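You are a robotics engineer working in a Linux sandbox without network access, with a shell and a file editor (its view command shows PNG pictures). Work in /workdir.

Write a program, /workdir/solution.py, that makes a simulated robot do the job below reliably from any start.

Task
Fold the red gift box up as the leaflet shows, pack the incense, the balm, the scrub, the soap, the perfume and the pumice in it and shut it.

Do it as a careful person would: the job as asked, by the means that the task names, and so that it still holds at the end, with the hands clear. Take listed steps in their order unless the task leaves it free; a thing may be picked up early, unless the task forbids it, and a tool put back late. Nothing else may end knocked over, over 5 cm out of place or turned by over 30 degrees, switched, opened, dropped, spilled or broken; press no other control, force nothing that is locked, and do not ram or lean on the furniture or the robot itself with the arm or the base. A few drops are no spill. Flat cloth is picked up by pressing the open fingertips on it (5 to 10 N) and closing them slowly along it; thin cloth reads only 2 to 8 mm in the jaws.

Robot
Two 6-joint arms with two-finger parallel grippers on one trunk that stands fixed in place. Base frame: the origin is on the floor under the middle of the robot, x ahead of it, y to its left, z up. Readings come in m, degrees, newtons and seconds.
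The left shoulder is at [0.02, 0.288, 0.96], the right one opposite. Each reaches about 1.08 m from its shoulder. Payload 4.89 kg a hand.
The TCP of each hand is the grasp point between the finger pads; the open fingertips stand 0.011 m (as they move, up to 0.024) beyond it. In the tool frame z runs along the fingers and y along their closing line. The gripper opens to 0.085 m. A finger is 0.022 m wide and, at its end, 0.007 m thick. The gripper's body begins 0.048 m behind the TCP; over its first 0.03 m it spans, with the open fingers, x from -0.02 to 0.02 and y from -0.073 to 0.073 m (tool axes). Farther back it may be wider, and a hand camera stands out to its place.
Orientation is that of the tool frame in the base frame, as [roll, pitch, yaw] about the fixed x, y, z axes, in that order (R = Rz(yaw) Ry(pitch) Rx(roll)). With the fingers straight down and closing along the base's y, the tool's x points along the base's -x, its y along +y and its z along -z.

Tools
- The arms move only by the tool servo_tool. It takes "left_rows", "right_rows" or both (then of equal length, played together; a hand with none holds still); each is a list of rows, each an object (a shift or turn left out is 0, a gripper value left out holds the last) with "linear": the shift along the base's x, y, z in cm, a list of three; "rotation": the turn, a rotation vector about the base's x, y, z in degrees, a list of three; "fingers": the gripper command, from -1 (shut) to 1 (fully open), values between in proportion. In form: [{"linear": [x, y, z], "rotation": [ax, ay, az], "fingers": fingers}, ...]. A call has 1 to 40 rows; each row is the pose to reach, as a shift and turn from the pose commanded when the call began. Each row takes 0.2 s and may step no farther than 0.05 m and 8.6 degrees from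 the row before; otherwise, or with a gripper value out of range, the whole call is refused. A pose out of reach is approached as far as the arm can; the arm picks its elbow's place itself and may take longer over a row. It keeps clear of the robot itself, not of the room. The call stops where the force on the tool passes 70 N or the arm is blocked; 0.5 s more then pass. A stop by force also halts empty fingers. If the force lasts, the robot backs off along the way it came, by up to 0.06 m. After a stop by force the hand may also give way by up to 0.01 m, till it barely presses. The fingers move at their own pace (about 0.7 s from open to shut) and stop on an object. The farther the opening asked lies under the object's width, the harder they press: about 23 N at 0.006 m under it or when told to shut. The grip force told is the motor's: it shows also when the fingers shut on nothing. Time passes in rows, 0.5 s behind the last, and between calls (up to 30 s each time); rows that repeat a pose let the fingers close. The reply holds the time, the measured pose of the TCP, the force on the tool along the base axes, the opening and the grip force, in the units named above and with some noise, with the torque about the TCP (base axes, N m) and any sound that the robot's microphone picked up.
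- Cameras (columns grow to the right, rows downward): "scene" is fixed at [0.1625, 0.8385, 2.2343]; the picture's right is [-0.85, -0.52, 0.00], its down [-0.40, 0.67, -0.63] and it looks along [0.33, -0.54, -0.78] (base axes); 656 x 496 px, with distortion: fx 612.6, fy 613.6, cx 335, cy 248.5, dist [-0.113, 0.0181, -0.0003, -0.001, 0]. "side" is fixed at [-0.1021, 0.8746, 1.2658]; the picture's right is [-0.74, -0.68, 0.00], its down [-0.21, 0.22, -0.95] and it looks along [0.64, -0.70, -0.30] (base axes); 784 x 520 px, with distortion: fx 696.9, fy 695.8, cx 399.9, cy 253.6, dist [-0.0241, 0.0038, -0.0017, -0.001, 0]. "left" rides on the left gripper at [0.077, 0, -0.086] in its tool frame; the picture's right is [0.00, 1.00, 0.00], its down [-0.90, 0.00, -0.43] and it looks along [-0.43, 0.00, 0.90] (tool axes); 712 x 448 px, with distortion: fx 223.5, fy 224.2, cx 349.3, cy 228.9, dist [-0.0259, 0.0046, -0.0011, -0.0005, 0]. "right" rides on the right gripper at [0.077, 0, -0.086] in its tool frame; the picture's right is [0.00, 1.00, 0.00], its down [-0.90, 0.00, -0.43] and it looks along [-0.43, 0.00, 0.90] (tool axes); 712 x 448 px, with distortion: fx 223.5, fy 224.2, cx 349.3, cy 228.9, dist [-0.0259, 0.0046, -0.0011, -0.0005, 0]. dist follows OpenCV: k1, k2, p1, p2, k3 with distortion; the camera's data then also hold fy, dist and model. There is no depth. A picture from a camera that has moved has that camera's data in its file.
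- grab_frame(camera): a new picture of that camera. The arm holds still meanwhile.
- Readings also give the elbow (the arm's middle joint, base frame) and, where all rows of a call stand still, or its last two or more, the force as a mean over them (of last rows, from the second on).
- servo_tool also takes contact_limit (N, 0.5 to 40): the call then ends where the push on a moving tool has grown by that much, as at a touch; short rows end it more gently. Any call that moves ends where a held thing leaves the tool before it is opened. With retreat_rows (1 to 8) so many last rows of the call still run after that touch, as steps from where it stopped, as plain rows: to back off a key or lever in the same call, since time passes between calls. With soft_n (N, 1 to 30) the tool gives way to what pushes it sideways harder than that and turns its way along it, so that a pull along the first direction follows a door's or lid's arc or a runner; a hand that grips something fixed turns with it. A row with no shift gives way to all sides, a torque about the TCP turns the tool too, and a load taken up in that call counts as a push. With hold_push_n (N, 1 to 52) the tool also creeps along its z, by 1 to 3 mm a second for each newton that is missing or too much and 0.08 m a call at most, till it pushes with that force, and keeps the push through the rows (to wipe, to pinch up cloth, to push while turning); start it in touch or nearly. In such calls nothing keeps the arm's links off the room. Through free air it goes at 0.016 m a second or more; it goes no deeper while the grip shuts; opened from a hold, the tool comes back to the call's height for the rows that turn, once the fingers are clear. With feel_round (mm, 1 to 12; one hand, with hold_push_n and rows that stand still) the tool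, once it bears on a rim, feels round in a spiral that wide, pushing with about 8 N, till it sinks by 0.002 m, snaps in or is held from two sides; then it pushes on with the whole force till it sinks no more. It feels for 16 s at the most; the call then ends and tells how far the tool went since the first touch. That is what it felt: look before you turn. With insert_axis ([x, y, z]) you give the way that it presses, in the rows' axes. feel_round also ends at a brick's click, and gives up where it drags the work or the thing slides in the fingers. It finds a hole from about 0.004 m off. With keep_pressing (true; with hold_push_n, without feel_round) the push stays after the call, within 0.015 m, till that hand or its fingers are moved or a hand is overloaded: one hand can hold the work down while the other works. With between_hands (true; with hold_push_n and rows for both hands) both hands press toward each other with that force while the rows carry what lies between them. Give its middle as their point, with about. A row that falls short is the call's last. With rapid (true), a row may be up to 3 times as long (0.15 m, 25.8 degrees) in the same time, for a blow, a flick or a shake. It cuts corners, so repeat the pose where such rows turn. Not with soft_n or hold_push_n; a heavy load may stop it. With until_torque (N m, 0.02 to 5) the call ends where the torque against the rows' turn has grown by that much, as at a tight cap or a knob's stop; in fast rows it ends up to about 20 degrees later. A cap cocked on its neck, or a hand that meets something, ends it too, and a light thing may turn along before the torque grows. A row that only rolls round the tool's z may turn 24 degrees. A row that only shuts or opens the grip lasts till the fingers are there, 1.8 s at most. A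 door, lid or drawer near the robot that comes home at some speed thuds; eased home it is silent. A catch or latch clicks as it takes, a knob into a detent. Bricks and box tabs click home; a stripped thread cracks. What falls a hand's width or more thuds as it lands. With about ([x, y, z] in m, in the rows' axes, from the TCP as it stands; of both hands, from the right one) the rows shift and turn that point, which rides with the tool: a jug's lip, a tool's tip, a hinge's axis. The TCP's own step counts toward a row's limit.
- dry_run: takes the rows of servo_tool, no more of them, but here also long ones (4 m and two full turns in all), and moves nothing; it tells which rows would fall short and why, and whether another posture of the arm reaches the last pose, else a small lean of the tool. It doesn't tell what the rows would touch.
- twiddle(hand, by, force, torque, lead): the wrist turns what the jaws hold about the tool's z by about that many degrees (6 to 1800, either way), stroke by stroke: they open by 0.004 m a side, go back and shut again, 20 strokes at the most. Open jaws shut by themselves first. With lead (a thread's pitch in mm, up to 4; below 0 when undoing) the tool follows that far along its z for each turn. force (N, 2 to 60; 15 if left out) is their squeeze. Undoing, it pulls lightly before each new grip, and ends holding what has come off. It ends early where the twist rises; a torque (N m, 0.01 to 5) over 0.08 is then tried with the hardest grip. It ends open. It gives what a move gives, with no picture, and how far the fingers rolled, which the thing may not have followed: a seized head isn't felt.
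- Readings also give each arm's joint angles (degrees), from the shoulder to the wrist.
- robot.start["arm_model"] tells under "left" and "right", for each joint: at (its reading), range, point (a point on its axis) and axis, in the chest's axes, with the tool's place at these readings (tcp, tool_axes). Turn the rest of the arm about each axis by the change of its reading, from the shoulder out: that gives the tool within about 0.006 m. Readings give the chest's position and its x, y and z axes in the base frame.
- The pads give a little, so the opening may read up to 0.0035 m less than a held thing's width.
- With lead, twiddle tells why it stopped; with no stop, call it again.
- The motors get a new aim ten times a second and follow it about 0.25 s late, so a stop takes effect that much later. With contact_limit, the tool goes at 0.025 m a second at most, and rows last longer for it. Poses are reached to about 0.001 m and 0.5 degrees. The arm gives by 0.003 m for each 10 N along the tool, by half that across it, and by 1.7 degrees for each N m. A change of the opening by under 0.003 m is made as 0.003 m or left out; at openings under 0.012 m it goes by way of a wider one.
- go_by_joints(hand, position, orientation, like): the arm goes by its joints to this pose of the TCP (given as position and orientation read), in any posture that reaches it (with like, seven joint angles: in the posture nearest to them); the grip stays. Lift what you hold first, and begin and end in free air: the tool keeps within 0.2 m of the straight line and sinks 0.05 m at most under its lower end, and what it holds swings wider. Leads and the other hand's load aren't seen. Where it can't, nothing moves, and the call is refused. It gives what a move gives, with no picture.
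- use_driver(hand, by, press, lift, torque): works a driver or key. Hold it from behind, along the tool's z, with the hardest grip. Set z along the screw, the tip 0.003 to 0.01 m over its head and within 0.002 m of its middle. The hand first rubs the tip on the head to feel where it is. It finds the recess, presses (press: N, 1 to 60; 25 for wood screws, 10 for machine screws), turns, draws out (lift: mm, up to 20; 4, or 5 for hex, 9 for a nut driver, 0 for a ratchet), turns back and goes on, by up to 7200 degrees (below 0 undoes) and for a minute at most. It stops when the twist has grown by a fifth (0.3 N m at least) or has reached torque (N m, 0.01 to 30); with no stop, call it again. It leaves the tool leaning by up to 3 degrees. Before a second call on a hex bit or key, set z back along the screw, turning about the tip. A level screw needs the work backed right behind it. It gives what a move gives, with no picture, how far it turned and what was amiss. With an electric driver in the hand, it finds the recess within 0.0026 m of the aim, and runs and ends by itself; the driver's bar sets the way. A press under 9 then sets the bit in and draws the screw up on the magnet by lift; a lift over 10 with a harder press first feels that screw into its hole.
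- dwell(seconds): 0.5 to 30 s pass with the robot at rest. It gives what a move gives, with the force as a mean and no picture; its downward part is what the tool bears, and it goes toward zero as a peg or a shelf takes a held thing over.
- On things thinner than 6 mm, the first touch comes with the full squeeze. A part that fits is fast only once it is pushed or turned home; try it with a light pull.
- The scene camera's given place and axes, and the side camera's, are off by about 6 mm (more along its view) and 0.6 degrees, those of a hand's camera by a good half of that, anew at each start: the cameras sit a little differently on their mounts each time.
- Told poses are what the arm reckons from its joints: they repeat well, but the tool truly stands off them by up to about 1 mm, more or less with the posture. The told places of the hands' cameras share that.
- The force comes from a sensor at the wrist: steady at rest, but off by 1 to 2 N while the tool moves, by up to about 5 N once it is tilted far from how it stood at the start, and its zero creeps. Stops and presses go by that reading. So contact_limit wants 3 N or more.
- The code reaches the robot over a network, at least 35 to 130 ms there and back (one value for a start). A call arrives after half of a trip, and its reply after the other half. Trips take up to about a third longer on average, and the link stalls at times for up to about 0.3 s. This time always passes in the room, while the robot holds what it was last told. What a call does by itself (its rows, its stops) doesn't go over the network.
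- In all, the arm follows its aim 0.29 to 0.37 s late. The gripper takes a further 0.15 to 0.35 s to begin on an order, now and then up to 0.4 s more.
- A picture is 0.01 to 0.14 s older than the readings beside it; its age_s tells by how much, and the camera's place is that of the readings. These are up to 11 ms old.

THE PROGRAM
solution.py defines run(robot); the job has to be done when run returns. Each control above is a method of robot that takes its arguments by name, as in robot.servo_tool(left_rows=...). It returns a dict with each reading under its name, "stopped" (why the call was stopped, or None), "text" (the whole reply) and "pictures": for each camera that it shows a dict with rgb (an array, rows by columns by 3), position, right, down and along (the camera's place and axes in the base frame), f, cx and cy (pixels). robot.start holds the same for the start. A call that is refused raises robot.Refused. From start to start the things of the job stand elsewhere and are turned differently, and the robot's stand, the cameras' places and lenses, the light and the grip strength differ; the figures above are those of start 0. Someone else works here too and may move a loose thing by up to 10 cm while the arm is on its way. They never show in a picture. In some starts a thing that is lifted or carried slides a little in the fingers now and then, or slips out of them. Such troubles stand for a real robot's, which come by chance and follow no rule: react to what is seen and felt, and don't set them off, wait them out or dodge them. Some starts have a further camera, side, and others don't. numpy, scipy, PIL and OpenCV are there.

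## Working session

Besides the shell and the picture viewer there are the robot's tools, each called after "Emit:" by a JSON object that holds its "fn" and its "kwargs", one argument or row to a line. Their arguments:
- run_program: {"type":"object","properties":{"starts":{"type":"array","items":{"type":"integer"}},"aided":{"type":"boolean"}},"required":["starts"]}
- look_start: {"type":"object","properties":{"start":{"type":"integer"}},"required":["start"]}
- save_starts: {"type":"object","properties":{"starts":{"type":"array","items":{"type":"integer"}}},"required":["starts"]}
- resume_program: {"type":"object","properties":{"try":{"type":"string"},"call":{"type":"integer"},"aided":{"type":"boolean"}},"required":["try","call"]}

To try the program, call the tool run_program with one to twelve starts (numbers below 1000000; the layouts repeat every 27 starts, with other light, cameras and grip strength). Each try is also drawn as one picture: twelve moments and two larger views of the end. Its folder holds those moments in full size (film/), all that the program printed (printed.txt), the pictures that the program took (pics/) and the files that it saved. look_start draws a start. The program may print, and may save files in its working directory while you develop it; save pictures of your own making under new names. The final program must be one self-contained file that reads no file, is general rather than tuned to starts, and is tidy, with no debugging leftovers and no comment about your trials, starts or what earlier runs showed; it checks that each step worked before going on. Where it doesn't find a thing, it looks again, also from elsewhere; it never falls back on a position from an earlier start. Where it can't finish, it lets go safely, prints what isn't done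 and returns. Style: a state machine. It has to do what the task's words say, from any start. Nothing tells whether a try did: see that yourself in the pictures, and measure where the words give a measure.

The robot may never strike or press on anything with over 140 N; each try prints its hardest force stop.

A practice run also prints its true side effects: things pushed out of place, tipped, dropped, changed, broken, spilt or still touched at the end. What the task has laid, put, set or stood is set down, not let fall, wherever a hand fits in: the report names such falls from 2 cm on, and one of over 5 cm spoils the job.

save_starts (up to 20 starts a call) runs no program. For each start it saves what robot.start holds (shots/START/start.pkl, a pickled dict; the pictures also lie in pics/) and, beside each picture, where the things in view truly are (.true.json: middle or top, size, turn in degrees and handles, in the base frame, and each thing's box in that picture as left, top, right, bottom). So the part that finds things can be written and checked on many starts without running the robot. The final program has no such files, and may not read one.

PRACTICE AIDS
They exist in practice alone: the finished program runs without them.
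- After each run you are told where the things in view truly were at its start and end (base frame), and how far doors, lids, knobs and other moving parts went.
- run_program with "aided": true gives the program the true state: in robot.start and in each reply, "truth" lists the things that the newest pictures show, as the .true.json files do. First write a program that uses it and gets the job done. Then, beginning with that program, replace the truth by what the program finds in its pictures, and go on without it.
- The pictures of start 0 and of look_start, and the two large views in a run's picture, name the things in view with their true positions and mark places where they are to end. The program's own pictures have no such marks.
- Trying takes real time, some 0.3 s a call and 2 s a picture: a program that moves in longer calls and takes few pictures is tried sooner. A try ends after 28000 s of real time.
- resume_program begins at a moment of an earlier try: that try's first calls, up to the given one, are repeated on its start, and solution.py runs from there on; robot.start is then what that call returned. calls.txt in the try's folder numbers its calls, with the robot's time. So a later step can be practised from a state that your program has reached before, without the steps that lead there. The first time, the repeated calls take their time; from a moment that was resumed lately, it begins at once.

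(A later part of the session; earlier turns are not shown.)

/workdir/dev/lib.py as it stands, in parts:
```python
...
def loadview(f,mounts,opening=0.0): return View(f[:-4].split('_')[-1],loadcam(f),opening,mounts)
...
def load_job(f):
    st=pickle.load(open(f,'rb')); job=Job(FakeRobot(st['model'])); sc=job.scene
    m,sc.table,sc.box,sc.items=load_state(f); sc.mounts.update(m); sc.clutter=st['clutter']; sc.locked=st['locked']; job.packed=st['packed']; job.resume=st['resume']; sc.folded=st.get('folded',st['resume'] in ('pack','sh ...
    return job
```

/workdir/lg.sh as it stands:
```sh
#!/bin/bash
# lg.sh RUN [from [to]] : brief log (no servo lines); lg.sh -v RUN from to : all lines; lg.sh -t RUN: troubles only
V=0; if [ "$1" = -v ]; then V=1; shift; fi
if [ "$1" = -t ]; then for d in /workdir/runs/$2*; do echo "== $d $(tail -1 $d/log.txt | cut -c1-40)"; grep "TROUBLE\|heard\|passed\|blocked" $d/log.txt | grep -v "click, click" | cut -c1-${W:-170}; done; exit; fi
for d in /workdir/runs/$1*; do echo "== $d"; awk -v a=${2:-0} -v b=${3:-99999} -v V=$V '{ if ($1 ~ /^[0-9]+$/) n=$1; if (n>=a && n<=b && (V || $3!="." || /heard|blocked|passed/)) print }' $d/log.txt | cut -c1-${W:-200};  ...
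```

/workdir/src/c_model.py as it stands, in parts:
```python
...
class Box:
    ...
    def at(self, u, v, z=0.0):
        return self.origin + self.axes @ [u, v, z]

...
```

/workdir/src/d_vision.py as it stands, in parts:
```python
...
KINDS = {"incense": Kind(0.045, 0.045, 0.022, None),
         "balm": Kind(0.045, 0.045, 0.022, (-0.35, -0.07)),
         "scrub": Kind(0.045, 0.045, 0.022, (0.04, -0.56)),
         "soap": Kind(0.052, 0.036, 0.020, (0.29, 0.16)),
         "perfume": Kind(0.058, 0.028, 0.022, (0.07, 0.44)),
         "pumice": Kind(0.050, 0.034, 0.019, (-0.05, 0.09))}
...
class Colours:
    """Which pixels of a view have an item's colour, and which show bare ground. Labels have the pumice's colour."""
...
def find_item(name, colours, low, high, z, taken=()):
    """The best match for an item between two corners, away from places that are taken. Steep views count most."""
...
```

Emit:
{"fn": "run_program", "kwargs": {
  "starts": [14,20,6,16,11,23,8,25],
  "aided": true
}}

```text
start 14: the program ran to its end; ended at 1107 s after 497 calls; force stops 0; side effects: none; picture: runs/045_start14/film.png
truly, at the start (base frame, m): red gift box middle [0.785, 0.004, 0.741], turned -169.0 degrees; incense middle [0.863, 0.314, 0.751], turned 130.0 degrees; red gift box inside top [0.786, 0.002, 0.743], turned -169.0 degrees; balm middle [0.695, 0.3, 0.751], turned 11.0 degrees; scrub middle [0.77, 0.268, 0.751], turned 143.0 degrees; soap middle [0.786, -0.415, 0.75], turned -86.0 degrees; perfume middle [0.651, -0.388, 0.751], turned 168.0 degrees; pumice middle [1.039, -0.283, 0.749], turned 81.0 degrees; red gift box right front ear middle [0.641, 0.084, 0.741], turned to -0.0 degrees (shut 90.0, open 0.0); red gift box right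 lid wing middle [0.713, -0.225, 0.741], turned to 0.0 degrees (shut 90.0, open 0.0); red gift box inner wall middle [0.754, 0.162, 0.741], turned to -0.0 degrees (shut 90.0, open 0.0); red gift box wall top middle [0.759, 0.135, 0.741], turned to -0.0 degrees (shut 90.0, open 0.0); red gift box lid flap middle [0.845, -0.294, 0.741], turned to 0.0 degrees (shut 90.0, open 0.0); red gift box front wall middle [0.764, 0.108, 0.741], turned to -0.0 degrees (shut 90.0, open 0.0); red gift box right back ear middle [0.683, -0.125, 0.741], turned to 0.0 degrees (shut 90.0, open 0.0); red gift box lid middle [0.826, -0.199, 0.741], turned to 0.0 degrees (shut 90.0, open 0.0)
truly, at the end (base frame, m): red gift box middle [0.702, 0.04, 0.741], turned 180.0 degrees; incense middle [0.754, 0.016, 0.754], turned -50.0 degrees; red gift box inside top [0.702, 0.038, 0.743], turned 180.0 degrees; balm middle [0.7, 0.008, 0.754], turned -169.0 degrees; scrub middle [0.646, 0.016, 0.754], turned -37.0 degrees; soap middle [0.751, 0.073, 0.753], turned 90.0 degrees; perfume middle [0.701, 0.07, 0.754], turned -91.0 degrees; pumice middle [0.652, 0.073, 0.752], turned -90.0 degrees; red gift box wall top middle [0.702, 0.118, 0.79], turned to 91.0 degrees (shut 90.0, open 0.0); red gift box front wall middle [0.702, 0.121, 0.766], turned to 89.4 degrees (shut 90.0, open 0.0); red gift box lid flap middle [0.702, 0.11, 0.77], turned to 87.0 degrees (shut 90.0, open 0.0); red gift box inner wall middle [0.702, 0.114, 0.766], turned to 88.2 degrees (shut 90.0, open 0.0); red gift box left front ear middle [0.774, 0.118, 0.766], turned to 89.6 degrees (shut 90.0, open 0.0); red gift box right front ear middle [0.629, 0.118, 0.766], turned to 89.6 degrees (shut 90.0, open 0.0)
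truly, parts that move: red gift box right front ear turns from 90 (shut) to 0 (open) degrees: -0 at the start, -29.2 to 167.2 on the way, 89.6 at the end; red gift box right lid wing turns from 90 (shut) to 0 (open) degrees: 0 at the start, 0 to 172 on the way, 91.1 at the end; red gift box inner wall turns from 90 (shut) to 0 (open) degrees: -0 at the start, -0 to 110.9 on the way, 88.2 at the end; red gift box wall top turns from 90 (shut) to 0 (open) degrees: -0 at the start, -0 to 95 on the way, 91 at the end; red gift box lid flap turns from 90 (shut) to 0 (open) degrees: 0 at the start, 0 to 109.1 on the way, 87 at the end; red gift box front wall turns from 90 (shut) to 0 (open) degrees: -0 at the start, -0.1 to 90.7 on the way, 89.4 at the end; red gift box right back ear turns from 90 (shut) to 0 (open) degrees: 0 at the start, -29.1 to 166.6 on the way, 89.4 at the end; red gift box lid turns from 90 (shut) to 0 (open) degrees: 0 at the start, -0.3 to 92.6 on the way, 92.6 at the end
Done: the box is folded, packed and shut.

start 20: the program ran to its end; ended at 1118 s after 506 calls; force stops 0; side effects: none; picture: runs/045_start20/film.png
truly, at the start (base frame, m): red gift box middle [0.836, -0.113, 0.741], turned 138.0 degrees; incense middle [0.972, 0.343, 0.751], turned -54.0 degrees; red gift box inside top [0.834, -0.114, 0.743], turned 138.0 degrees; balm middle [0.887, 0.324, 0.751], turned -111.0 degrees; scrub middle [0.757, 0.288, 0.751], turned -94.0 degrees; soap middle [0.857, -0.429, 0.75], turned -8.0 degrees; perfume middle [0.804, -0.508, 0.751], turned 154.0 degrees; pumice middle [1.029, -0.258, 0.749], turned -88.0 degrees; red gift box lid flap middle [0.632, -0.338, 0.741], turned to 0.0 degrees (shut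 90.0, open 0.0); red gift box lid middle [0.697, -0.267, 0.741], turned to -0.0 degrees (shut 90.0, open 0.0); red gift box right lid wing middle [0.609, -0.192, 0.741], turned to 0.0 degrees (shut 90.0, open 0.0); red gift box left lid wing middle [0.781, -0.347, 0.741], turned to 0.0 degrees (shut 90.0, open 0.0); red gift box back wall middle [0.764, -0.192, 0.741], turned to -0.0 degrees (shut 90.0, open 0.0); red gift box right back ear middle [0.671, -0.107, 0.741], turned to 0.0 degrees (shut 90.0, open 0.0); red gift box left back ear middle [0.858, -0.276, 0.741], turned to 0.0 degrees (shut 90.0, open 0.0)
truly, at the end (base frame, m): red gift box middle [0.754, 0.04, 0.741], turned -180.0 degrees; incense middle [0.806, 0.017, 0.754], turned 128.0 degrees; red gift box inside top [0.754, 0.038, 0.743], turned -180.0 degrees; balm middle [0.751, 0.008, 0.754], turned 69.0 degrees; scrub middle [0.698, 0.016, 0.754], turned 86.0 degrees; soap middle [0.803, 0.074, 0.753], turned 90.0 degrees; perfume middle [0.753, 0.07, 0.754], turned -90.0 degrees; pumice middle [0.704, 0.073, 0.752], turned 91.0 degrees; red gift box wall top middle [0.753, 0.118, 0.79], turned to 91.2 degrees (shut 90.0, open 0.0); red gift box front wall middle [0.753, 0.121, 0.766], turned to 89.4 degrees (shut 90.0, open 0.0); red gift box lid flap middle [0.753, 0.11, 0.77], turned to 86.9 degrees (shut 90.0, open 0.0); red gift box right front ear middle [0.681, 0.118, 0.766], turned to 89.6 degrees (shut 90.0, open 0.0); red gift box inner wall middle [0.753, 0.114, 0.766], turned to 88.0 degrees (shut 90.0, open 0.0); red gift box left front ear middle [0.825, 0.118, 0.765], turned to 89.6 degrees (shut 90.0, open 0.0)
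truly, parts that move: red gift box lid flap turns from 90 (shut) to 0 (open) degrees: 0 at the start, 0 to 105.6 on the way, 86.9 at the end; red gift box lid turns from 90 (shut) to 0 (open) degrees: -0 at the start, -0.2 to 92.7 on the way, 92.7 at the end; red gift box right lid wing turns from 90 (shut) to 0 (open) degrees: 0 at the start, 0 to 172 on the way, 90 at the end; red gift box left lid wing turns from 90 (shut) to 0 (open) degrees: 0 at the start, 0 to 172 on the way, 91.7 at the end; red gift box back wall turns from 90 (shut) to 0 (open) degrees: -0 at the start, -0.1 to 90.5 on the way, 87.4 at the end; red gift box right back ear turns from 90 (shut) to 0 (open) degrees: 0 at the start, -32.5 to 166.3 on the way, 89.4 at the end; red gift box left back ear turns from 90 (shut) to 0 (open) degrees: 0 at the start, -19 to 168 on the way, 89.5 at the end; red gift box right side turns from 90 (shut) to 0 (open) degrees: 0 at the start, 0 to 148.5 on the way, 89.5 at the end
Done: the box is folded, packed and shut.

start 6: the program ran to its end; ended at 1089 s after 495 calls; force stops 0; side effects: none; picture: runs/045_start6/film.png
truly, at the start (base frame, m): red gift box middle [0.77, 0.029, 0.741], turned -174.0 degrees; incense middle [0.711, 0.275, 0.751], turned -124.0 degrees; red gift box inside top [0.77, 0.027, 0.743], turned -174.0 degrees; balm middle [0.9, 0.316, 0.751], turned -28.0 degrees; scrub middle [0.995, 0.362, 0.751], turned -37.0 degrees; soap middle [0.997, -0.175, 0.75], turned -170.0 degrees; perfume middle [0.829, -0.348, 0.751], turned -114.0 degrees; pumice middle [0.94, -0.325, 0.749], turned 89.0 degrees; red gift box right lid wing middle [0.676, -0.192, 0.741], turned to 0.0 degrees (shut 90.0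, open 0.0); red gift box right back ear middle [0.655, -0.089, 0.741], turned to 0.0 degrees (shut 90.0, open 0.0); red gift box lid middle [0.79, -0.177, 0.741], turned to 0.0 degrees (shut 90.0, open 0.0); red gift box lid flap middle [0.8, -0.273, 0.741], turned to 0.0 degrees (shut 90.0, open 0.0); red gift box inner wall middle [0.753, 0.19, 0.741], turned to -0.0 degrees (shut 90.0, open 0.0); red gift box back wall middle [0.78, -0.077, 0.741], turned to -0.0 degrees (shut 90.0, open 0.0); red gift box wall top middle [0.756, 0.162, 0.741], turned to -0.0 degrees (shut 90.0, open 0.0); red gift box right front ear middle [0.633, 0.123, 0.741], turned to -0.0 degrees (shut 90.0, open 0.0)
truly, at the end (base frame, m): red gift box middle [0.756, 0.039, 0.741], turned -180.0 degrees; incense middle [0.809, 0.016, 0.754], turned 60.0 degrees; red gift box inside top [0.756, 0.038, 0.743], turned -180.0 degrees; balm middle [0.754, 0.008, 0.754], turned 154.0 degrees; scrub middle [0.701, 0.015, 0.754], turned 138.0 degrees; soap middle [0.804, 0.073, 0.753], turned -90.0 degrees; perfume middle [0.754, 0.069, 0.754], turned -89.0 degrees; pumice middle [0.703, 0.072, 0.752], turned 91.0 degrees; red gift box wall top middle [0.756, 0.118, 0.79], turned to 92.0 degrees (shut 90.0, open 0.0); red gift box front wall middle [0.756, 0.121, 0.766], turned to 89.4 degrees (shut 90.0, open 0.0); red gift box lid flap middle [0.756, 0.11, 0.77], turned to 86.9 degrees (shut 90.0, open 0.0); red gift box right front ear middle [0.683, 0.118, 0.766], turned to 89.6 degrees (shut 90.0, open 0.0); red gift box inner wall middle [0.756, 0.114, 0.766], turned to 87.2 degrees (shut 90.0, open 0.0); red gift box left front ear middle [0.827, 0.118, 0.766], turned to 89.6 degrees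 (shut 90.0, open 0.0)
truly, parts that move: red gift box right lid wing turns from 90 (shut) to 0 (open) degrees: 0 at the start, 0 to 172 on the way, 89.9 at the end; red gift box right back ear turns from 90 (shut) to 0 (open) degrees: 0 at the start, -28.3 to 167 on the way, 89.4 at the end; red gift box lid turns from 90 (shut) to 0 (open) degrees: 0 at the start, -0.3 to 92.7 on the way, 92.7 at the end; red gift box lid flap turns from 90 (shut) to 0 (open) degrees: 0 at the start, 0 to 106.5 on the way, 86.9 at the end; red gift box inner wall turns from 90 (shut) to 0 (open) degrees: -0 at the start, -0 to 110.7 on the way, 87.2 at the end; red gift box back wall turns from 90 (shut) to 0 (open) degrees: -0 at the start, -0.1 to 90.5 on the way, 87.4 at the end; red gift box wall top turns from 90 (shut) to 0 (open) degrees: -0 at the start, -0 to 94.6 on the way, 92 at the end; red gift box right front ear turns from 90 (shut) to 0 (open) degrees: -0 at the start, -28.3 to 167.3 on the way, 89.6 at the end
Trouble in packing the six things: the perfume is not between the fingers
Done: the box is folded, packed and shut.

start 16: the program ran to its end; ended at 1035 s after 480 calls; force stops 0; side effects: none; picture: runs/045_start16/film.png
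truly, at the start (base frame, m): red gift box middle [0.806, -0.034, 0.741], turned -172.0 degrees; incense middle [0.7, 0.209, 0.751], turned 112.0 degrees; red gift box inside top [0.807, -0.036, 0.743], turned -172.0 degrees; balm middle [0.865, 0.267, 0.751], turned 146.0 degrees; scrub middle [0.914, 0.346, 0.751], turned -88.0 degrees; soap middle [0.721, -0.4, 0.75], turned -44.0 degrees; perfume middle [1.069, -0.38, 0.751], turned 165.0 degrees; pumice middle [0.657, -0.32, 0.749], turned -79.0 degrees; red gift box right back ear middle [0.696, -0.156, 0.741], turned to 0.0 degrees (shut 90.0, open 0.0); red gift box right lid wing middle [0.721, -0.258, 0.741], turned to 0.0 degrees (shut 90.0, open 0.0); red gift box right side middle [0.681, -0.052, 0.741], turned to 0.0 degrees (shut 90.0, open 0.0); red gift box right front ear middle [0.666, 0.055, 0.741], turned to -0.0 degrees (shut 90.0, open 0.0); red gift box inner wall middle [0.784, 0.126, 0.741], turned to -0.0 degrees (shut 90.0, open 0.0); red gift box wall top middle [0.787, 0.099, 0.741], turned to -0.0 degrees (shut 90.0, open 0.0); red gift box front wall middle [0.791, 0.071, 0.741], turned to -0.0 degrees (shut 90.0, open 0.0); red gift box back wall middle [0.821, -0.139, 0.741], turned to -0.0 degrees (shut 90.0, open 0.0)
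truly, at the end (base frame, m): red gift box middle [0.701, 0.038, 0.741], turned 180.0 degrees; incense middle [0.755, 0.015, 0.754], turned -67.0 degrees; red gift box inside top [0.701, 0.037, 0.743], turned 180.0 degrees; balm middle [0.701, 0.006, 0.754], turned -34.0 degrees; scrub middle [0.646, 0.014, 0.754], turned 93.0 degrees; soap middle [0.749, 0.072, 0.753], turned 90.0 degrees; perfume middle [0.7, 0.068, 0.754], turned -90.0 degrees; pumice middle [0.651, 0.072, 0.752], turned 90.0 degrees; red gift box wall top middle [0.701, 0.117, 0.79], turned to 91.1 degrees (shut 90.0, open 0.0); red gift box front wall middle [0.701, 0.12, 0.766], turned to 89.4 degrees (shut 90.0, open 0.0); red gift box lid flap middle [0.701, 0.108, 0.77], turned to 87.0 degrees (shut 90.0, open 0.0); red gift box inner wall middle [0.701, 0.113, 0.766], turned to 88.0 degrees (shut 90.0, open 0.0); red gift box left front ear middle [0.773, 0.117, 0.765], turned to 89.6 degrees (shut 90.0, open 0.0); red gift box right front ear middle [0.629, 0.117, 0.766], turned to 89.6 degrees (shut 90.0, open 0.0)
truly, parts that move: red gift box right back ear turns from 90 (shut) to 0 (open) degrees: 0 at the start, -29.4 to 166.3 on the way, 89.4 at the end; red gift box right lid wing turns from 90 (shut) to 0 (open) degrees: 0 at the start, 0 to 172 on the way, 89.8 at the end; red gift box right side turns from 90 (shut) to 0 (open) degrees: 0 at the start, 0 to 147.7 on the way, 89.5 at the end; red gift box right front ear turns from 90 (shut) to 0 (open) degrees: -0 at the start, -29.4 to 167.5 on the way, 89.6 at the end; red gift box inner wall turns from 90 (shut) to 0 (open) degrees: -0 at the start, -0 to 111.1 on the way, 88 at the end; red gift box wall top turns from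 90 (shut) to 0 (open) degrees: -0 at the start, -0 to 95 on the way, 91.1 at the end; red gift box front wall turns from 90 (shut) to 0 (open) degrees: -0 at the start, -0.1 to 90.7 on the way, 89.4 at the end; red gift box back wall turns from 90 (shut) to 0 (open) degrees: -0 at the start, -0.1 to 90.5 on the way, 87.4 at the end
Trouble in moving things out of the box's way: stopped in row 2 (right hand): the held thing left the tool; the commanded pose is now the measured one
Done: the box is folded, packed and shut.

start 11: the program ran to its end; ended at 1075 s after 494 calls; force stops 0; side effects: none; picture: runs/045_start11/film.png
truly, at the start (base frame, m): red gift box middle [0.809, 0.114, 0.741], turned 160.0 degrees; incense middle [0.8, 0.36, 0.751], turned -167.0 degrees; red gift box inside top [0.809, 0.113, 0.743], turned 160.0 degrees; balm middle [0.992, 0.28, 0.751], turned 6.0 degrees; scrub middle [0.861, 0.445, 0.751], turned -105.0 degrees; soap middle [0.78, -0.459, 0.75], turned 3.0 degrees; perfume middle [0.682, -0.259, 0.751], turned 59.0 degrees; pumice middle [0.942, -0.424, 0.749], turned -123.0 degrees; red gift box lid flap middle [0.705, -0.171, 0.741], turned to 0.0 degrees (shut 90.0, open 0.0); red gift box right lid wing middle [0.628, -0.044, 0.741], turned to 0.0 degrees (shut 90.0, open 0.0); red gift box lid middle [0.738, -0.08, 0.741], turned to 0.0 degrees (shut 90.0, open 0.0); red gift box right front ear middle [0.728, 0.259, 0.741], turned to -0.0 degrees (shut 90.0, open 0.0); red gift box left lid wing middle [0.846, -0.123, 0.741], turned to 0.0 degrees (shut 90.0, open 0.0); red gift box right side middle [0.691, 0.158, 0.741], turned to 0.0 degrees (shut 90.0, open 0.0); red gift box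 right back ear middle [0.655, 0.058, 0.741], turned to 0.0 degrees (shut 90.0, open 0.0); red gift box back wall middle [0.773, 0.015, 0.741], turned to -0.0 degrees (shut 90.0, open 0.0)
truly, at the end (base frame, m): red gift box middle [0.753, 0.04, 0.741], turned 180.0 degrees; incense middle [0.811, 0.017, 0.754], turned 12.0 degrees; red gift box inside top [0.753, 0.038, 0.743], turned 180.0 degrees; balm middle [0.754, 0.009, 0.754], turned -174.0 degrees; scrub middle [0.702, 0.018, 0.754], turned -8.0 degrees; soap middle [0.804, 0.075, 0.753], turned -90.0 degrees; perfume middle [0.755, 0.07, 0.754], turned 90.0 degrees; pumice middle [0.706, 0.074, 0.752], turned -90.0 degrees; red gift box wall top middle [0.753, 0.119, 0.79], turned to 92.4 degrees (shut 90.0, open 0.0); red gift box front wall middle [0.753, 0.122, 0.766], turned to 89.4 degrees (shut 90.0, open 0.0); red gift box lid flap middle [0.753, 0.11, 0.77], turned to 86.9 degrees (shut 90.0, open 0.0); red gift box right front ear middle [0.681, 0.119, 0.766], turned to 89.6 degrees (shut 90.0, open 0.0); red gift box inner wall middle [0.753, 0.115, 0.766], turned to 86.7 degrees (shut 90.0, open 0.0); red gift box left front ear middle [0.825, 0.118, 0.765], turned to 89.6 degrees (shut 90.0, open 0.0)
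truly, parts that move: red gift box lid flap turns from 90 (shut) to 0 (open) degrees: 0 at the start, 0 to 103.7 on the way, 86.9 at the end; red gift box right lid wing turns from 90 (shut) to 0 (open) degrees: 0 at the start, 0 to 172 on the way, 91 at the end; red gift box lid turns from 90 (shut) to 0 (open) degrees: 0 at the start, -0.2 to 92.7 on the way, 92.7 at the end; red gift box right front ear turns from 90 (shut) to 0 (open) degrees: -0 at the start, -32.1 to 166.6 on the way, 89.6 at the end; red gift box left lid wing turns from 90 (shut) to 0 (open) degrees: 0 at the start, 0 to 172 on the way, 90.3 at the end; red gift box right side turns from 90 (shut) to 0 (open) degrees: 0 at the start, 0 to 148.5 on the way, 89.7 at the end; red gift box right back ear turns from 90 (shut) to 0 (open) degrees: 0 at the start, -32 to 165.3 on the way, 89.4 at the end; red gift box back wall turns from 90 (shut) to 0 (open) degrees: -0 at the start, -0.1 to 90.5 on the way, 87.4 at the end
Trouble in packing the six things: stopped in row 15 (left hand): the held thing left the tool; the commanded pose is now the measured one
Done: the box is folded, packed and shut.

start 23: the program ran to its end; ended at 1032 s after 473 calls; force stops 0; side effects: none; picture: runs/045_start23/film.png
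truly, at the start (base frame, m): red gift box middle [0.829, 0.105, 0.741], turned 160.0 degrees; incense middle [0.774, 0.347, 0.751], turned -160.0 degrees; red gift box inside top [0.828, 0.103, 0.743], turned 160.0 degrees; balm middle [1.056, 0.421, 0.751], turned -161.0 degrees; scrub middle [0.963, 0.375, 0.751], turned 1.0 degrees; soap middle [0.788, -0.381, 0.75], turned -81.0 degrees; perfume middle [0.681, -0.384, 0.751], turned 118.0 degrees; pumice middle [0.759, -0.277, 0.749], turned 38.0 degrees; red gift box lid flap middle [0.722, -0.18, 0.741], turned to 0.0 degrees (shut 90.0, open 0.0); red gift box lid middle [0.756, -0.089, 0.741], turned to 0.0 degrees (shut 90.0, open 0.0); red gift box left lid wing middle [0.863, -0.133, 0.741], turned to 0.0 degrees (shut 90.0, open 0.0); red gift box right lid wing middle [0.646, -0.052, 0.741], turned to 0.0 degrees (shut 90.0, open 0.0)
truly, at the end (base frame, m): red gift box middle [0.753, 0.04, 0.741], turned 180.0 degrees; incense middle [0.807, 0.017, 0.754], turned 19.0 degrees; red gift box inside top [0.753, 0.038, 0.743], turned 180.0 degrees; balm middle [0.754, 0.009, 0.754], turned -146.0 degrees; scrub middle [0.698, 0.017, 0.754], turned -178.0 degrees; soap middle [0.802, 0.074, 0.753], turned 89.0 degrees; perfume middle [0.754, 0.07, 0.754], turned -90.0 degrees; pumice middle [0.705, 0.074, 0.752], turned 90.0 degrees; red gift box wall top middle [0.753, 0.119, 0.79], turned to 91.7 degrees (shut 90.0, open 0.0); red gift box front wall middle [0.753, 0.122, 0.766], turned to 89.4 degrees (shut 90.0, open 0.0); red gift box right front ear middle [0.681, 0.119, 0.766], turned to 89.6 degrees (shut 90.0, open 0.0); red gift box lid flap middle [0.753, 0.11, 0.77], turned to 86.8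 degrees (shut 90.0, open 0.0); red gift box inner wall middle [0.753, 0.115, 0.766], turned to 87.5 degrees (shut 90.0, open 0.0); red gift box left front ear middle [0.825, 0.118, 0.765], turned to 89.6 degrees (shut 90.0, open 0.0)
truly, parts that move: red gift box lid flap turns from 90 (shut) to 0 (open) degrees: 0 at the start, 0 to 103.7 on the way, 86.8 at the end; red gift box lid turns from 90 (shut) to 0 (open) degrees: 0 at the start, -0.4 to 92.8 on the way, 92.8 at the end; red gift box left lid wing turns from 90 (shut) to 0 (open) degrees: 0 at the start, 0 to 172 on the way, 91.4 at the end; red gift box right lid wing turns from 90 (shut) to 0 (open) degrees: 0 at the start, 0 to 172 on the way, 89.8 at the end; red gift box right front ear turns from 90 (shut) to 0 (open) degrees: -0 at the start, -30.2 to 167.5 on the way, 89.6 at the end; red gift box back wall turns from 90 (shut) to 0 (open) degrees: 0 at the start, -0.1 to 90.5 on the way, 87.4 at the end; red gift box right side turns from 90 (shut) to 0 (open) degrees: 0 at the start, 0 to 147.9 on the way, 89.6 at the end; red gift box right back ear turns from 90 (shut) to 0 (open) degrees: 0 at the start, -30.2 to 166.3 on the way, 89.4 at the end
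Trouble in packing the six things: stopped in row 7 (right hand): the held thing left the tool; the commanded pose is now the measured one
Done: the box is folded, packed and shut.

start 8: the program ran to its end; ended at 1026 s after 484 calls; force stops 0; side effects: none; picture: runs/045_start8/film.png
truly, at the start (base frame, m): red gift box middle [0.776, -0.087, 0.741], turned -25.0 degrees; incense middle [0.662, 0.143, 0.751], turned -117.0 degrees; red gift box inside top [0.777, -0.085, 0.743], turned -25.0 degrees; balm middle [0.773, 0.338, 0.751], turned 97.0 degrees; scrub middle [0.951, 0.249, 0.751], turned 89.0 degrees; soap middle [0.876, -0.48, 0.75], turned 102.0 degrees; perfume middle [0.71, -0.438, 0.751], turned -9.0 degrees; pumice middle [0.873, -0.356, 0.749], turned 62.0 degrees; red gift box left back ear middle [0.706, 0.062, 0.741], turned to 0.0 degrees (shut 90.0, open 0.0); red gift box left lid wing middle [0.759, 0.153, 0.741], turned to 0.0 degrees (shut 90.0, open 0.0); red gift box left side middle [0.661, -0.034, 0.741], turned to 0.0 degrees (shut 90.0, open 0.0); red gift box inner wall middle [0.709, -0.234, 0.741], turned to -0.0 degrees (shut 90.0, open 0.0); red gift box wall top middle [0.72, -0.209, 0.741], turned to -0.0 degrees (shut 90.0, open 0.0); red gift box back wall middle [0.82, 0.01, 0.741], turned to -0.0 degrees (shut 90.0, open 0.0); red gift box lid middle [0.863, 0.101, 0.741], turned to 0.0 degrees (shut 90.0, open 0.0); red gift box left front ear middle [0.617, -0.132, 0.741], turned to -0.0 degrees (shut 90.0, open 0.0)
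truly, at the end (base frame, m): red gift box middle [0.701, -0.04, 0.741], turned 0.0 degrees; incense middle [0.755, -0.017, 0.754], turned -117.0 degrees; red gift box inside top [0.701, -0.038, 0.743], turned 0.0 degrees; balm middle [0.7, -0.01, 0.754], turned 98.0 degrees; scrub middle [0.643, -0.018, 0.754], turned 89.0 degrees; soap middle [0.748, -0.074, 0.753], turned 90.0 degrees; perfume middle [0.698, -0.071, 0.754], turned -90.0 degrees; pumice middle [0.65, -0.073, 0.752], turned -91.0 degrees; red gift box wall top middle [0.701, -0.118, 0.79], turned to 90.8 degrees (shut 90.0, open 0.0); red gift box front wall middle [0.701, -0.122, 0.766], turned to 89.4 degrees (shut 90.0, open 0.0); red gift box lid flap middle [0.701, -0.11, 0.77], turned to 87.0 degrees (shut 90.0, open 0.0); red gift box inner wall middle [0.701, -0.114, 0.766], turned to 88.3 degrees (shut 90.0, open 0.0); red gift box right front ear middle [0.773, -0.118, 0.765], turned to 89.6 degrees (shut 90.0, open 0.0); red gift box left front ear middle [0.629, -0.118, 0.766], turned to 89.6 degrees (shut 90.0, open 0.0)
truly, parts that move: red gift box left back ear turns from 90 (shut) to 0 (open) degrees: 0 at the start, -28.6 to 166.4 on the way, 89.4 at the end; red gift box left lid wing turns from 90 (shut) to 0 (open) degrees: 0 at the start, -0.3 to 172 on the way, 89.9 at the end; red gift box left side turns from 90 (shut) to 0 (open) degrees: 0 at the start, 0 to 147.5 on the way, 89.5 at the end; red gift box inner wall turns from 90 (shut) to 0 (open) degrees: -0 at the start, -0 to 111.2 on the way, 88.3 at the end; red gift box wall top turns from 90 (shut) to 0 (open) degrees: -0 at the start, -0 to 95 on the way, 90.8 at the end; red gift box back wall turns from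 90 (shut) to 0 (open) degrees: -0 at the start, -0.1 to 90.5 on the way, 87.4 at the end; red gift box lid turns from 90 (shut) to 0 (open) degrees: 0 at the start, -0.3 to 92.7 on the way, 92.7 at the end; red gift box left front ear turns from 90 (shut) to 0 (open) degrees: -0 at the start, -28.6 to 167.1 on the way, 89.6 at the end
Trouble in packing the six things: the pumice is not between the fingers
Done: the box is folded, packed and shut.

start 25: the program ran to its end; ended at 1067 s after 477 calls; force stops 0; side effects: none; picture: runs/045_start25/film.png
truly, at the start (base frame, m): red gift box middle [0.815, -0.097, 0.741], turned 153.0 degrees; incense middle [0.734, 0.22, 0.751], turned 165.0 degrees; red gift box inside top [0.814, -0.099, 0.743], turned 153.0 degrees; balm middle [0.943, 0.264, 0.751], turned -53.0 degrees; scrub middle [0.929, 0.174, 0.751], turned -58.0 degrees; soap middle [0.99, -0.26, 0.75], turned 109.0 degrees; perfume middle [0.717, -0.54, 0.751], turned 100.0 degrees; pumice middle [0.895, -0.466, 0.749], turned 67.0 degrees; red gift box lid flap middle [0.679, -0.369, 0.741], turned to 0.0 degrees (shut 90.0, open 0.0); red gift box right lid wing middle [0.617, -0.234, 0.741], turned to 0.0 degrees (shut 90.0, open 0.0); red gift box lid middle [0.722, -0.283, 0.741], turned to 0.0 degrees (shut 90.0, open 0.0); red gift box right back ear middle [0.655, -0.135, 0.741], turned to 0.0 degrees (shut 90.0, open 0.0); red gift box right front ear middle [0.75, 0.055, 0.741], turned to -0.0 degrees (shut 90.0, open 0.0); red gift box right side middle [0.702, -0.041, 0.741], turned to 0.0 degrees (shut 90.0, open 0.0); red gift box back wall middle [0.767, -0.192, 0.741], turned to -0.0 degrees (shut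 90.0, open 0.0); red gift box left lid wing middle [0.824, -0.337, 0.741], turned to 0.0 degrees (shut 90.0, open 0.0)
truly, at the end (base frame, m): red gift box middle [0.754, 0.04, 0.741], turned -180.0 degrees; incense middle [0.809, 0.019, 0.754], turned -16.0 degrees; red gift box inside top [0.754, 0.038, 0.743], turned -180.0 degrees; balm middle [0.754, 0.01, 0.754], turned 127.0 degrees; scrub middle [0.699, 0.018, 0.754], turned 122.0 degrees; soap middle [0.801, 0.075, 0.753], turned -89.0 degrees; perfume middle [0.753, 0.072, 0.754], turned -90.0 degrees; pumice middle [0.703, 0.074, 0.752], turned 90.0 degrees; red gift box wall top middle [0.753, 0.118, 0.79], turned to 91.2 degrees (shut 90.0, open 0.0); red gift box front wall middle [0.753, 0.122, 0.766], turned to 89.4 degrees (shut 90.0, open 0.0); red gift box lid flap middle [0.753, 0.11, 0.77], turned to 87.0 degrees (shut 90.0, open 0.0); red gift box right front ear middle [0.681, 0.118, 0.766], turned to 89.6 degrees (shut 90.0, open 0.0); red gift box inner wall middle [0.753, 0.115, 0.766], turned to 88.0 degrees (shut 90.0, open 0.0); red gift box left front ear middle [0.825, 0.118, 0.766], turned to 89.6 degrees (shut 90.0, open 0.0)
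truly, parts that move: red gift box lid flap turns from 90 (shut) to 0 (open) degrees: 0 at the start, 0 to 102 on the way, 87 at the end; red gift box right lid wing turns from 90 (shut) to 0 (open) degrees: 0 at the start, 0 to 172 on the way, 90 at the end; red gift box lid turns from 90 (shut) to 0 (open) degrees: 0 at the start, -0.3 to 92.6 on the way, 92.6 at the end; red gift box right back ear turns from 90 (shut) to 0 (open) degrees: 0 at the start, -30 to 167.4 on the way, 89.4 at the end; red gift box right front ear turns from 90 (shut) to 0 (open) degrees: -0 at the start, -30.1 to 166.5 on the way, 89.6 at the end; red gift box right side turns from 90 (shut) to 0 (open) degrees: 0 at the start, 0 to 147.9 on the way, 89.6 at the end; red gift box back wall turns from 90 (shut) to 0 (open) degrees: -0 at the start, -0.1 to 90.5 on the way, 87.4 at the end; red gift box left lid wing turns from 90 (shut) to 0 (open) degrees: 0 at the start, 0 to 172 on the way, 91.8 at the end
Trouble in packing the six things: the soap is not between the fingers
Done: the box is folded, packed and shut.
```

```bash
cd /workdir && cp -r src bak/src5; for s in 16 11 23; do echo "== $s"; W=220 ./lg.sh -v 045_start$s | grep -B9 -A1 TROUBLE | cut -c1-230; done; ./lg.sh -v 045_start11 | grep -A16 TROUBLE | tail -9;  ./lg.sh -v 045_start23 | grep -A16 TROUBLE | tail -9
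```

```text
== 16
  29    63 sight perfume [ 1.063 -0.381  0.741] 165 s0.67 err [-6. -1.] 0 uv [-0.209  0.376  0.   ] 0.8s
  29    63 hover perfume (Grasp(hand='right', spin=0, lean=-30, width=0.028, upright=False), 0.022) 4.6s
  29    63 spot [ 0.9721 -0.4121  0.741 ] 165.0 0.0s
  30    65   . take<shift_item r F[-1.  1. -0.] w49.6  
  31    68   . touch<take r F[0. 2. 0.] w49.6  
  32    70   . grip<take r F[0. 1. 0.] w28.0  
  33    71   . take<shift_item r F[0. 1. 0.] w28.0  
  34    72   . take<shift_item r F[ 0.  1. -0.] w0.0  row 2 (right hand): the held thing left the tool; the comma
  35    75   . touch<withdraw r F[-1.  1. -0.] w0.0  
  35    75 TROUBLE clear stopped in row 2 (right hand): the held thing left the tool; the commanded pose is now the measured one -> survey
  36    80   . overview<survey l F[ 0.  0. -0.] w0.0 r F[-0.  1.  0.] w0.0  
== 11
 384   834 hover scrub (Grasp(hand='left', spin=180, lean=0, width=0.045, upright=True), 0.022) 3.6s
 384   834 slot (array([0.055, 0.022, 0.003]), -180) 0.1s
 385   836   . take<pack l F[ 1. -0. -0.] w67.6  
 386   839   . touch<take l F[ 1.  0. -0.] w67.6  
 387   841   . grip<take l F[ 1.  0. -0.] w44.7  
 388   842   . take<pack l F[ 1.  0. -0.] w44.7  
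 389   843   . take<pack l F[ 1. -0. -1.] w44.7 scrub[0.861, 0.445, 0.781] 
 390   847   . set_down<pack l F[ 1. -0.  0.] w0.0 scrub[0.78, 0.272, 0.751] row 15 (left hand): the held thing left the tool; the comma
 391   853   . touch<withdraw l F[ 1. -0. -1.] w0.0  
 391   853 TROUBLE pack stopped in row 15 (left hand): the held thing left the tool; the commanded pose is now the measured one -> survey
 392   858   . overview<survey l F[ 1. -0. -0.] w0.0 r F[-1.  0. -0.] w0.0  
== 23
 398   871 hover perfume (Grasp(hand='right', spin=0, lean=0, width=0.028, upright=True), 0.022) 2.0s
 398   871 slot (array([-0.   , -0.031,  0.003]), -91) 0.1s
 399   873   . take<pack r F[-1. -0.  1.] w50.3  
 400   876   . touch<take r F[-1. -1.  2.] w50.3  
 401   878   . grip<take r F[-1. -1.  2.] w27.9  
 402   879   . take<pack r F[-1. -1.  2.] w27.9  
 403   880   . take<pack r F[-1. -1.  0.] w27.9 perfume[0.68, -0.383, 0.781] 
 404   882   . set_down<pack r F[-1. -1.  1.] w0.0 perfume[0.688, -0.342, 0.751] row 7 (right hand): the held thing left the tool; the comma
 405   887   . touch<withdraw r F[-1. -0.  1.] w0.0  
 405   887 TROUBLE pack stopped in row 7 (right hand): the held thing left the tool; the commanded pose is now the measured one -> survey
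 406   890   . overview<survey l F[-1. -1.  1.] w0.0 r F[-0. -1.  1.] w0.0  
           scrub [0.782 0.272 0.74 ] 0 s0.74 err [ 2. -0.] 0 
           soap [ 0.778 -0.449  0.74 ] 33 s0.71 err [0. 1.] 0 
           perfume [ 0.688 -0.393  0.74 ] 58 s0.57 err [0. 1.] -0 
           pumice [ 0.928 -0.42   0.74 ] 57 s0.74 err [-0.  0.] -1
 398   861 STATE -> align {'left': [-4.6, -5.5, 6.3, -4.8, -1.9, 1.8], 'right': [-5.3, -0.0, 1.3, 2.2, -3.5, 5.7]}
 398   861 STATE -> pack 
 399   872   . overview<locate l F[ 1. -1. -0.] w0.0 r F[-1.  0. -0.] w0.0  
 401   872 track 2 [0.7556 0.039  0.7402] -90.7 err [ 2.6 -0.2  0.2] -0.66 n219 mv 2.5  
 402   876   . hover<pack l F[ 1. -0. -1.] w66.8  
           soap [0.802 0.075 0.743] 88 s0.71 err [0. 2.] -0 
           incense [0.806 0.017 0.743] 0 s0.88 err [ 0. -0.] 0 
           perfume [ 0.689 -0.342  0.74 ] 132 s0.66 err [ 1. -0.] -1 
           pumice [ 0.884 -0.391  0.74 ] 34 s0.73 err [-0. -0.] -2
 412   894 STATE -> align {'left': [-4.5, -5.6, 7.6, -2.5, -0.3, 3.8], 'right': [-2.7, 0.1, 3.7, 1.5, 1.2, 5.1]}
 412   894 STATE -> pack 
 413   902   . overview<locate l F[-0. -1.  1.] w0.0 r F[-0. -0.  1.] w0.0  
 415   902 track 2 [0.753  0.0388 0.7401] -90.2 err [-0.3 -1.4  0.1] 0.11 n257 mv 1.6  
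 416   906   . hover<pack r F[-1. -1.  1.] w49.6  
```

View /workdir/runs/045_start11/film.png

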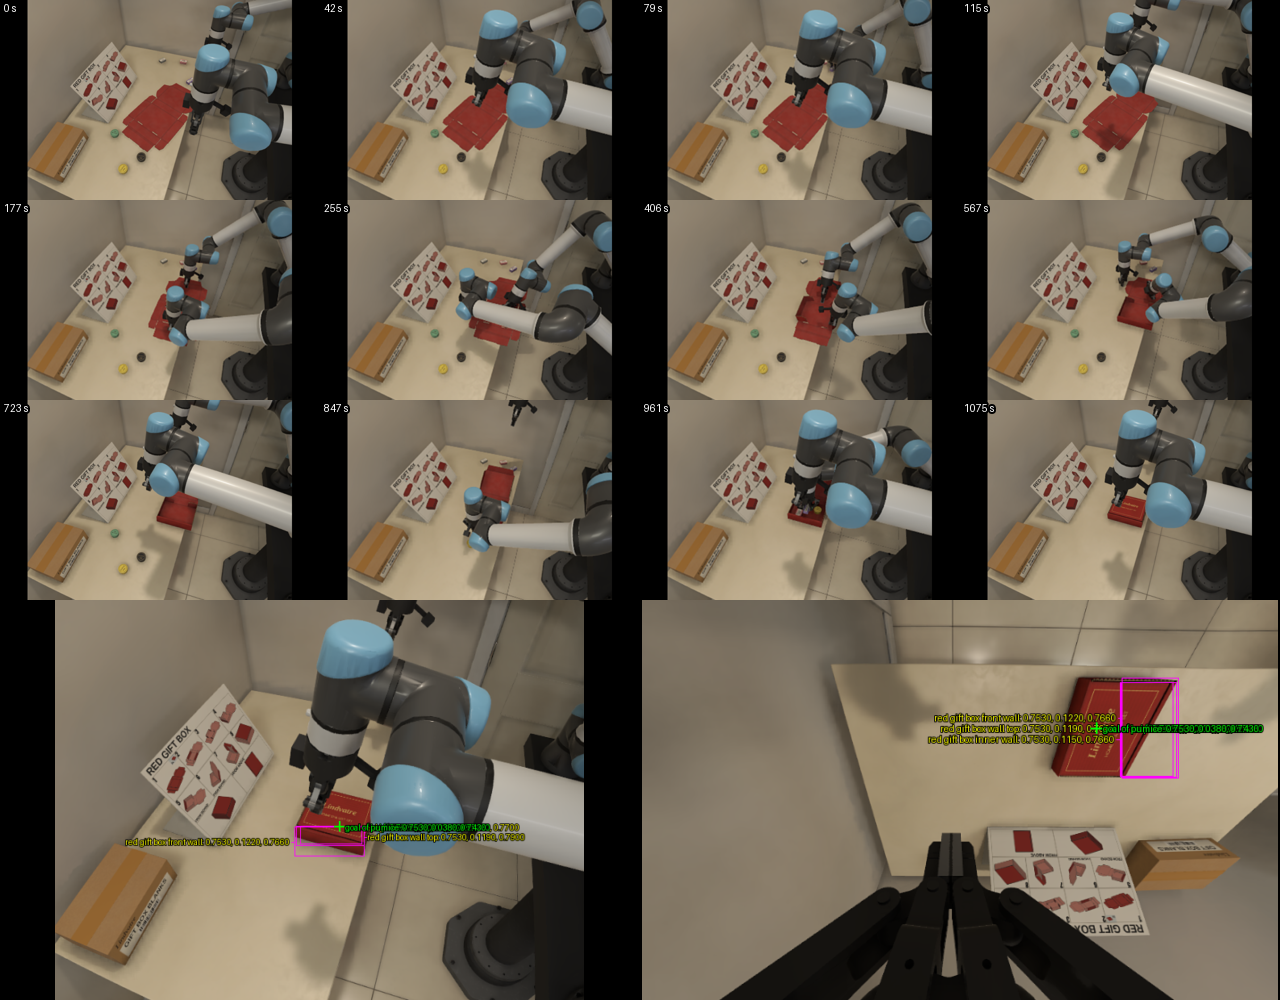

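```bash
cd /workdir/dev && cat > t19.py <<'P'
from lib import *
from multiprocessing import Pool
def pics(d):
    grabs=[int(l.split()[0]) for l in open(d+'/calls.txt') if 'grab_frame' in l]
    files=[f for f in sorted(glob.glob(d+'/pics/*.png')) if not f.split('/')[-1].startswith('000')]
    return dict(zip(grabs,files))
def one(d):
    F=pics(d); S=[f for f in sorted(glob.glob(d+'/state_*.pkl')) if pickle.load(open(f,'rb'))['state']=='shut']
    if not S: return d,''
    job=load_job(S[0]); n=int(S[0][-7:-4]); sc=job.scene; views=[loadview(F[k],sc.mounts) for k in sorted(F) if k>n][:2]
    table=sc.table; colours=[Colours(v,table,sc.box) for v in views]; low, high = (table.edge, table.ends[0]), (table.edge + 0.6, table.ends[1]); o=[]
    t=time.time()
    for name in KINDS:
        a=find_item(name,colours,low,high,table.z,[i.p for i in sc.items.values() if i.name!=name]); b=find_item(name,colours,low,high,table.z,[sc.box.at(u,v) for u in np.arange(-.09,.1,.03) for v in np.arange(-.075,.08,.03)])
        o.append('%s %.2f(%d) out %.2f'%(name[:2],a.score,1000*np.linalg.norm((a.p-sc.items[name].p)[:2]),b.score))
    return d[-7:],' | '.join(o)+' %.1fs'%(time.time()-t)
if __name__=='__main__':
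    with Pool(4) as p:
        for r in p.imap(one,sorted(glob.glob('/workdir/runs/04[45]_*'))): print(*r)
P
python3 t19.py; ../lg.sh -v 045_start6 | grep -B7 TROUBLE | cut -c1-150; ../lg.sh -v 045_start8 | grep -B7 TROUBLE | cut -c1-150;../lg.sh -v 045_start25 | grep -B7 TROUBLE | cut -c1-150; grep -h hover ../runs/045_start6/log.txt | grep Grasp | cut -c1-100
```

```text
_start0 in 0.75(2) out 0.16 | ba 0.58(5) out 0.00 | sc 0.35(3) out 0.00 | so 0.66(3) out 0.12 | pe 0.71(9) out 0.00 | pu 0.75(4) out 0.48 15.8s
_start1 in 0.78(1) out 0.24 | ba 0.60(3) out 0.00 | sc 0.48(2) out 0.00 | so 0.70(2) out 0.10 | pe 0.65(9) out 0.00 | pu 0.72(4) out 0.55 20.7s
start14 in 0.71(8) out 0.25 | ba 0.36(3) out 0.00 | sc 0.32(2) out 0.00 | so 0.62(4) out 0.12 | pe 0.64(1) out 0.01 | pu 0.73(5) out 0.34 18.7s
/workdir/runs/044_start20 
start24 in 0.79(1) out 0.23 | ba 0.52(3) out 0.00 | sc 0.36(3) out 0.00 | so 0.71(5) out 0.11 | pe 0.68(8) out 0.00 | pu 0.74(4) out 0.35 21.8s
_start4 in 0.77(0) out 0.12 | ba 0.62(2) out 0.00 | sc 0.47(2) out 0.00 | so 0.73(3) out 0.11 | pe 0.74(8) out 0.00 | pu 0.72(4) out 0.36 21.2s
_start7 in 0.76(1) out 0.23 | ba 0.37(4) out 0.00 | sc 0.34(3) out 0.00 | so 0.66(4) out 0.12 | pe 0.64(9) out 0.00 | pu 0.74(5) out 0.36 18.4s
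_start9 in 0.83(1) out 0.19 | ba 0.48(4) out 0.00 | sc 0.36(4) out 0.00 | so 0.76(4) out 0.09 | pe 0.65(11) out 0.00 | pu 0.73(4) out 0.36 18.4s
start11 in 0.80(4) out 0.14 | ba 0.54(5) out 0.00 | sc 0.33(4) out 0.00 | so 0.68(5) out 0.13 | pe 0.70(6) out 0.00 | pu 0.74(5) out 0.49 19.9s
start14 in 0.73(2) out 0.25 | ba 0.42(6) out 0.00 | sc 0.34(5) out 0.00 | so 0.62(7) out 0.11 | pe 0.60(8) out 0.00 | pu 0.73(6) out 0.33 16.3s
start16 in 0.78(2) out 0.25 | ba 0.57(4) out 0.00 | sc 0.40(4) out 0.00 | so 0.72(6) out 0.11 | pe 0.66(9) out 0.00 | pu 0.71(6) out 0.34 20.6s
start20 in 0.77(1) out 0.24 | ba 0.63(3) out 0.00 | sc 0.37(3) out 0.00 | so 0.69(5) out 0.12 | pe 0.67(6) out 0.00 | pu 0.71(5) out 0.43 20.2s
start23 in 0.75(2) out 0.23 | ba 0.59(4) out 0.00 | sc 0.36(4) out 0.00 | so 0.68(6) out 0.07 | pe 0.69(6) out 0.00 | pu 0.77(5) out 0.47 17.3s
start25 in 0.76(3) out 0.24 | ba 0.59(5) out 0.00 | sc 0.34(4) out 0.00 | so 0.69(5) out 0.12 | pe 0.68(7) out 0.00 | pu 0.75(5) out 0.41 13.8s
_start6 in 0.78(1) out 0.24 | ba 0.60(5) out 0.00 | sc 0.43(4) out 0.00 | so 0.72(2) out 0.12 | pe 0.66(9) out 0.00 | pu 0.73(6) out 0.36 11.3s
_start8 in 0.80(1) out 0.20 | ba 0.64(4) out 0.00 | sc 0.55(5) out 0.00 | so 0.68(4) out 0.11 | pe 0.69(9) out 0.00 | pu 0.81(5) out 0.38 12.0s
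 419   919 slot (array([-0.   , -0.031,  0.003]), -270) 0.1s
 420   921   . take<pack r F[-0. -1. -0.] w50.0  
 421   925   . touch<take r F[ 0. -1.  0.] w50.0 perfume[0.872, -0.358, 0.751] 
 422   926   . grip<take r F[-0. -1.  0.] w0.0  
 423   928   . take<pack r F[-0. -1.  0.] w0.0  
 424   929   . grip<take r F[-0. -1.  0.] w50.4  
 425   937   . touch<withdraw r F[-0. -1. -1.] w50.4  
 425   937 TROUBLE pack the perfume is not between the fingers -> survey
 425   897 slot (array([ 0.049, -0.034,  0.003]), -90) 0.1s
 426   899   . take<pack r F[ 1. -0.  0.] w56.0  
 427   902   . touch<take r F[1. 0. 1.] w56.0 pumice[0.916, -0.404, 0.749] 
 428   904   . grip<take r F[1. 0. 1.] w0.0  
 429   905   . take<pack r F[1. 0. 1.] w0.0  
 430   907   . grip<take r F[1. 0. 1.] w56.8  
 431   915   . touch<withdraw r F[ 1. -0. -0.] w56.8  
 431   915 TROUBLE pack the pumice is not between the fingers -> survey
 383   858 slot (array([-0.049, -0.034,  0.003]), -90) 0.1s
 384   860   . take<pack r F[-1.  0.  0.] w58.1  
 385   863   . touch<take r F[-1.  1.  0.] w58.1 soap[0.948, -0.343, 0.75] 
 386   865   . grip<take r F[-1.  1.  0.] w0.0  
 387   866   . take<pack r F[-1.  1.  0.] w0.0  
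 388   868   . grip<take r F[-1.  1.  0.] w58.3  
 389   873   . touch<withdraw r F[-1.  0.  0.] w58.3  
 389   873 TROUBLE pack the soap is not between the fingers -> survey
  16    38 hover incense (Grasp(hand='left', spin=180, lean=0, width=0.045, upright=True), 0.022) 7.
  29    65 hover soap (Grasp(hand='right', spin=180, lean=-20, width=0.036, upright=False), 0.022) 3
  41    88 hover perfume (Grasp(hand='right', spin=180, lean=0, width=0.028, upright=True), 0.022) 2
 330   737 hover incense (Grasp(hand='left', spin=180, lean=0, width=0.045, upright=True), 0.022) 2.
 350   777 hover balm (Grasp(hand='left', spin=180, lean=0, width=0.045, upright=True), 0.022) 4.2s
 370   818 hover scrub (Grasp(hand='left', spin=180, lean=-10, width=0.045, upright=True), 0.022) 4.
 388   857 hover soap (Grasp(hand='right', spin=192, lean=-20, width=0.036, upright=False), 0.022) 3
 403   887 hover soap (Grasp(hand='right', spin=0, lean=20, width=0.036, upright=True), 0.022) 5.6s
 419   919 hover perfume (Grasp(hand='right', spin=180, lean=0, width=0.028, upright=True), 0.022) 2
 437   958 hover perfume (Grasp(hand='right', spin=180, lean=0, width=0.028, upright=True), 0.022) 2
 453   992 hover pumice (Grasp(hand='right', spin=180, lean=0, width=0.034, upright=True), 0.022) 2.
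```

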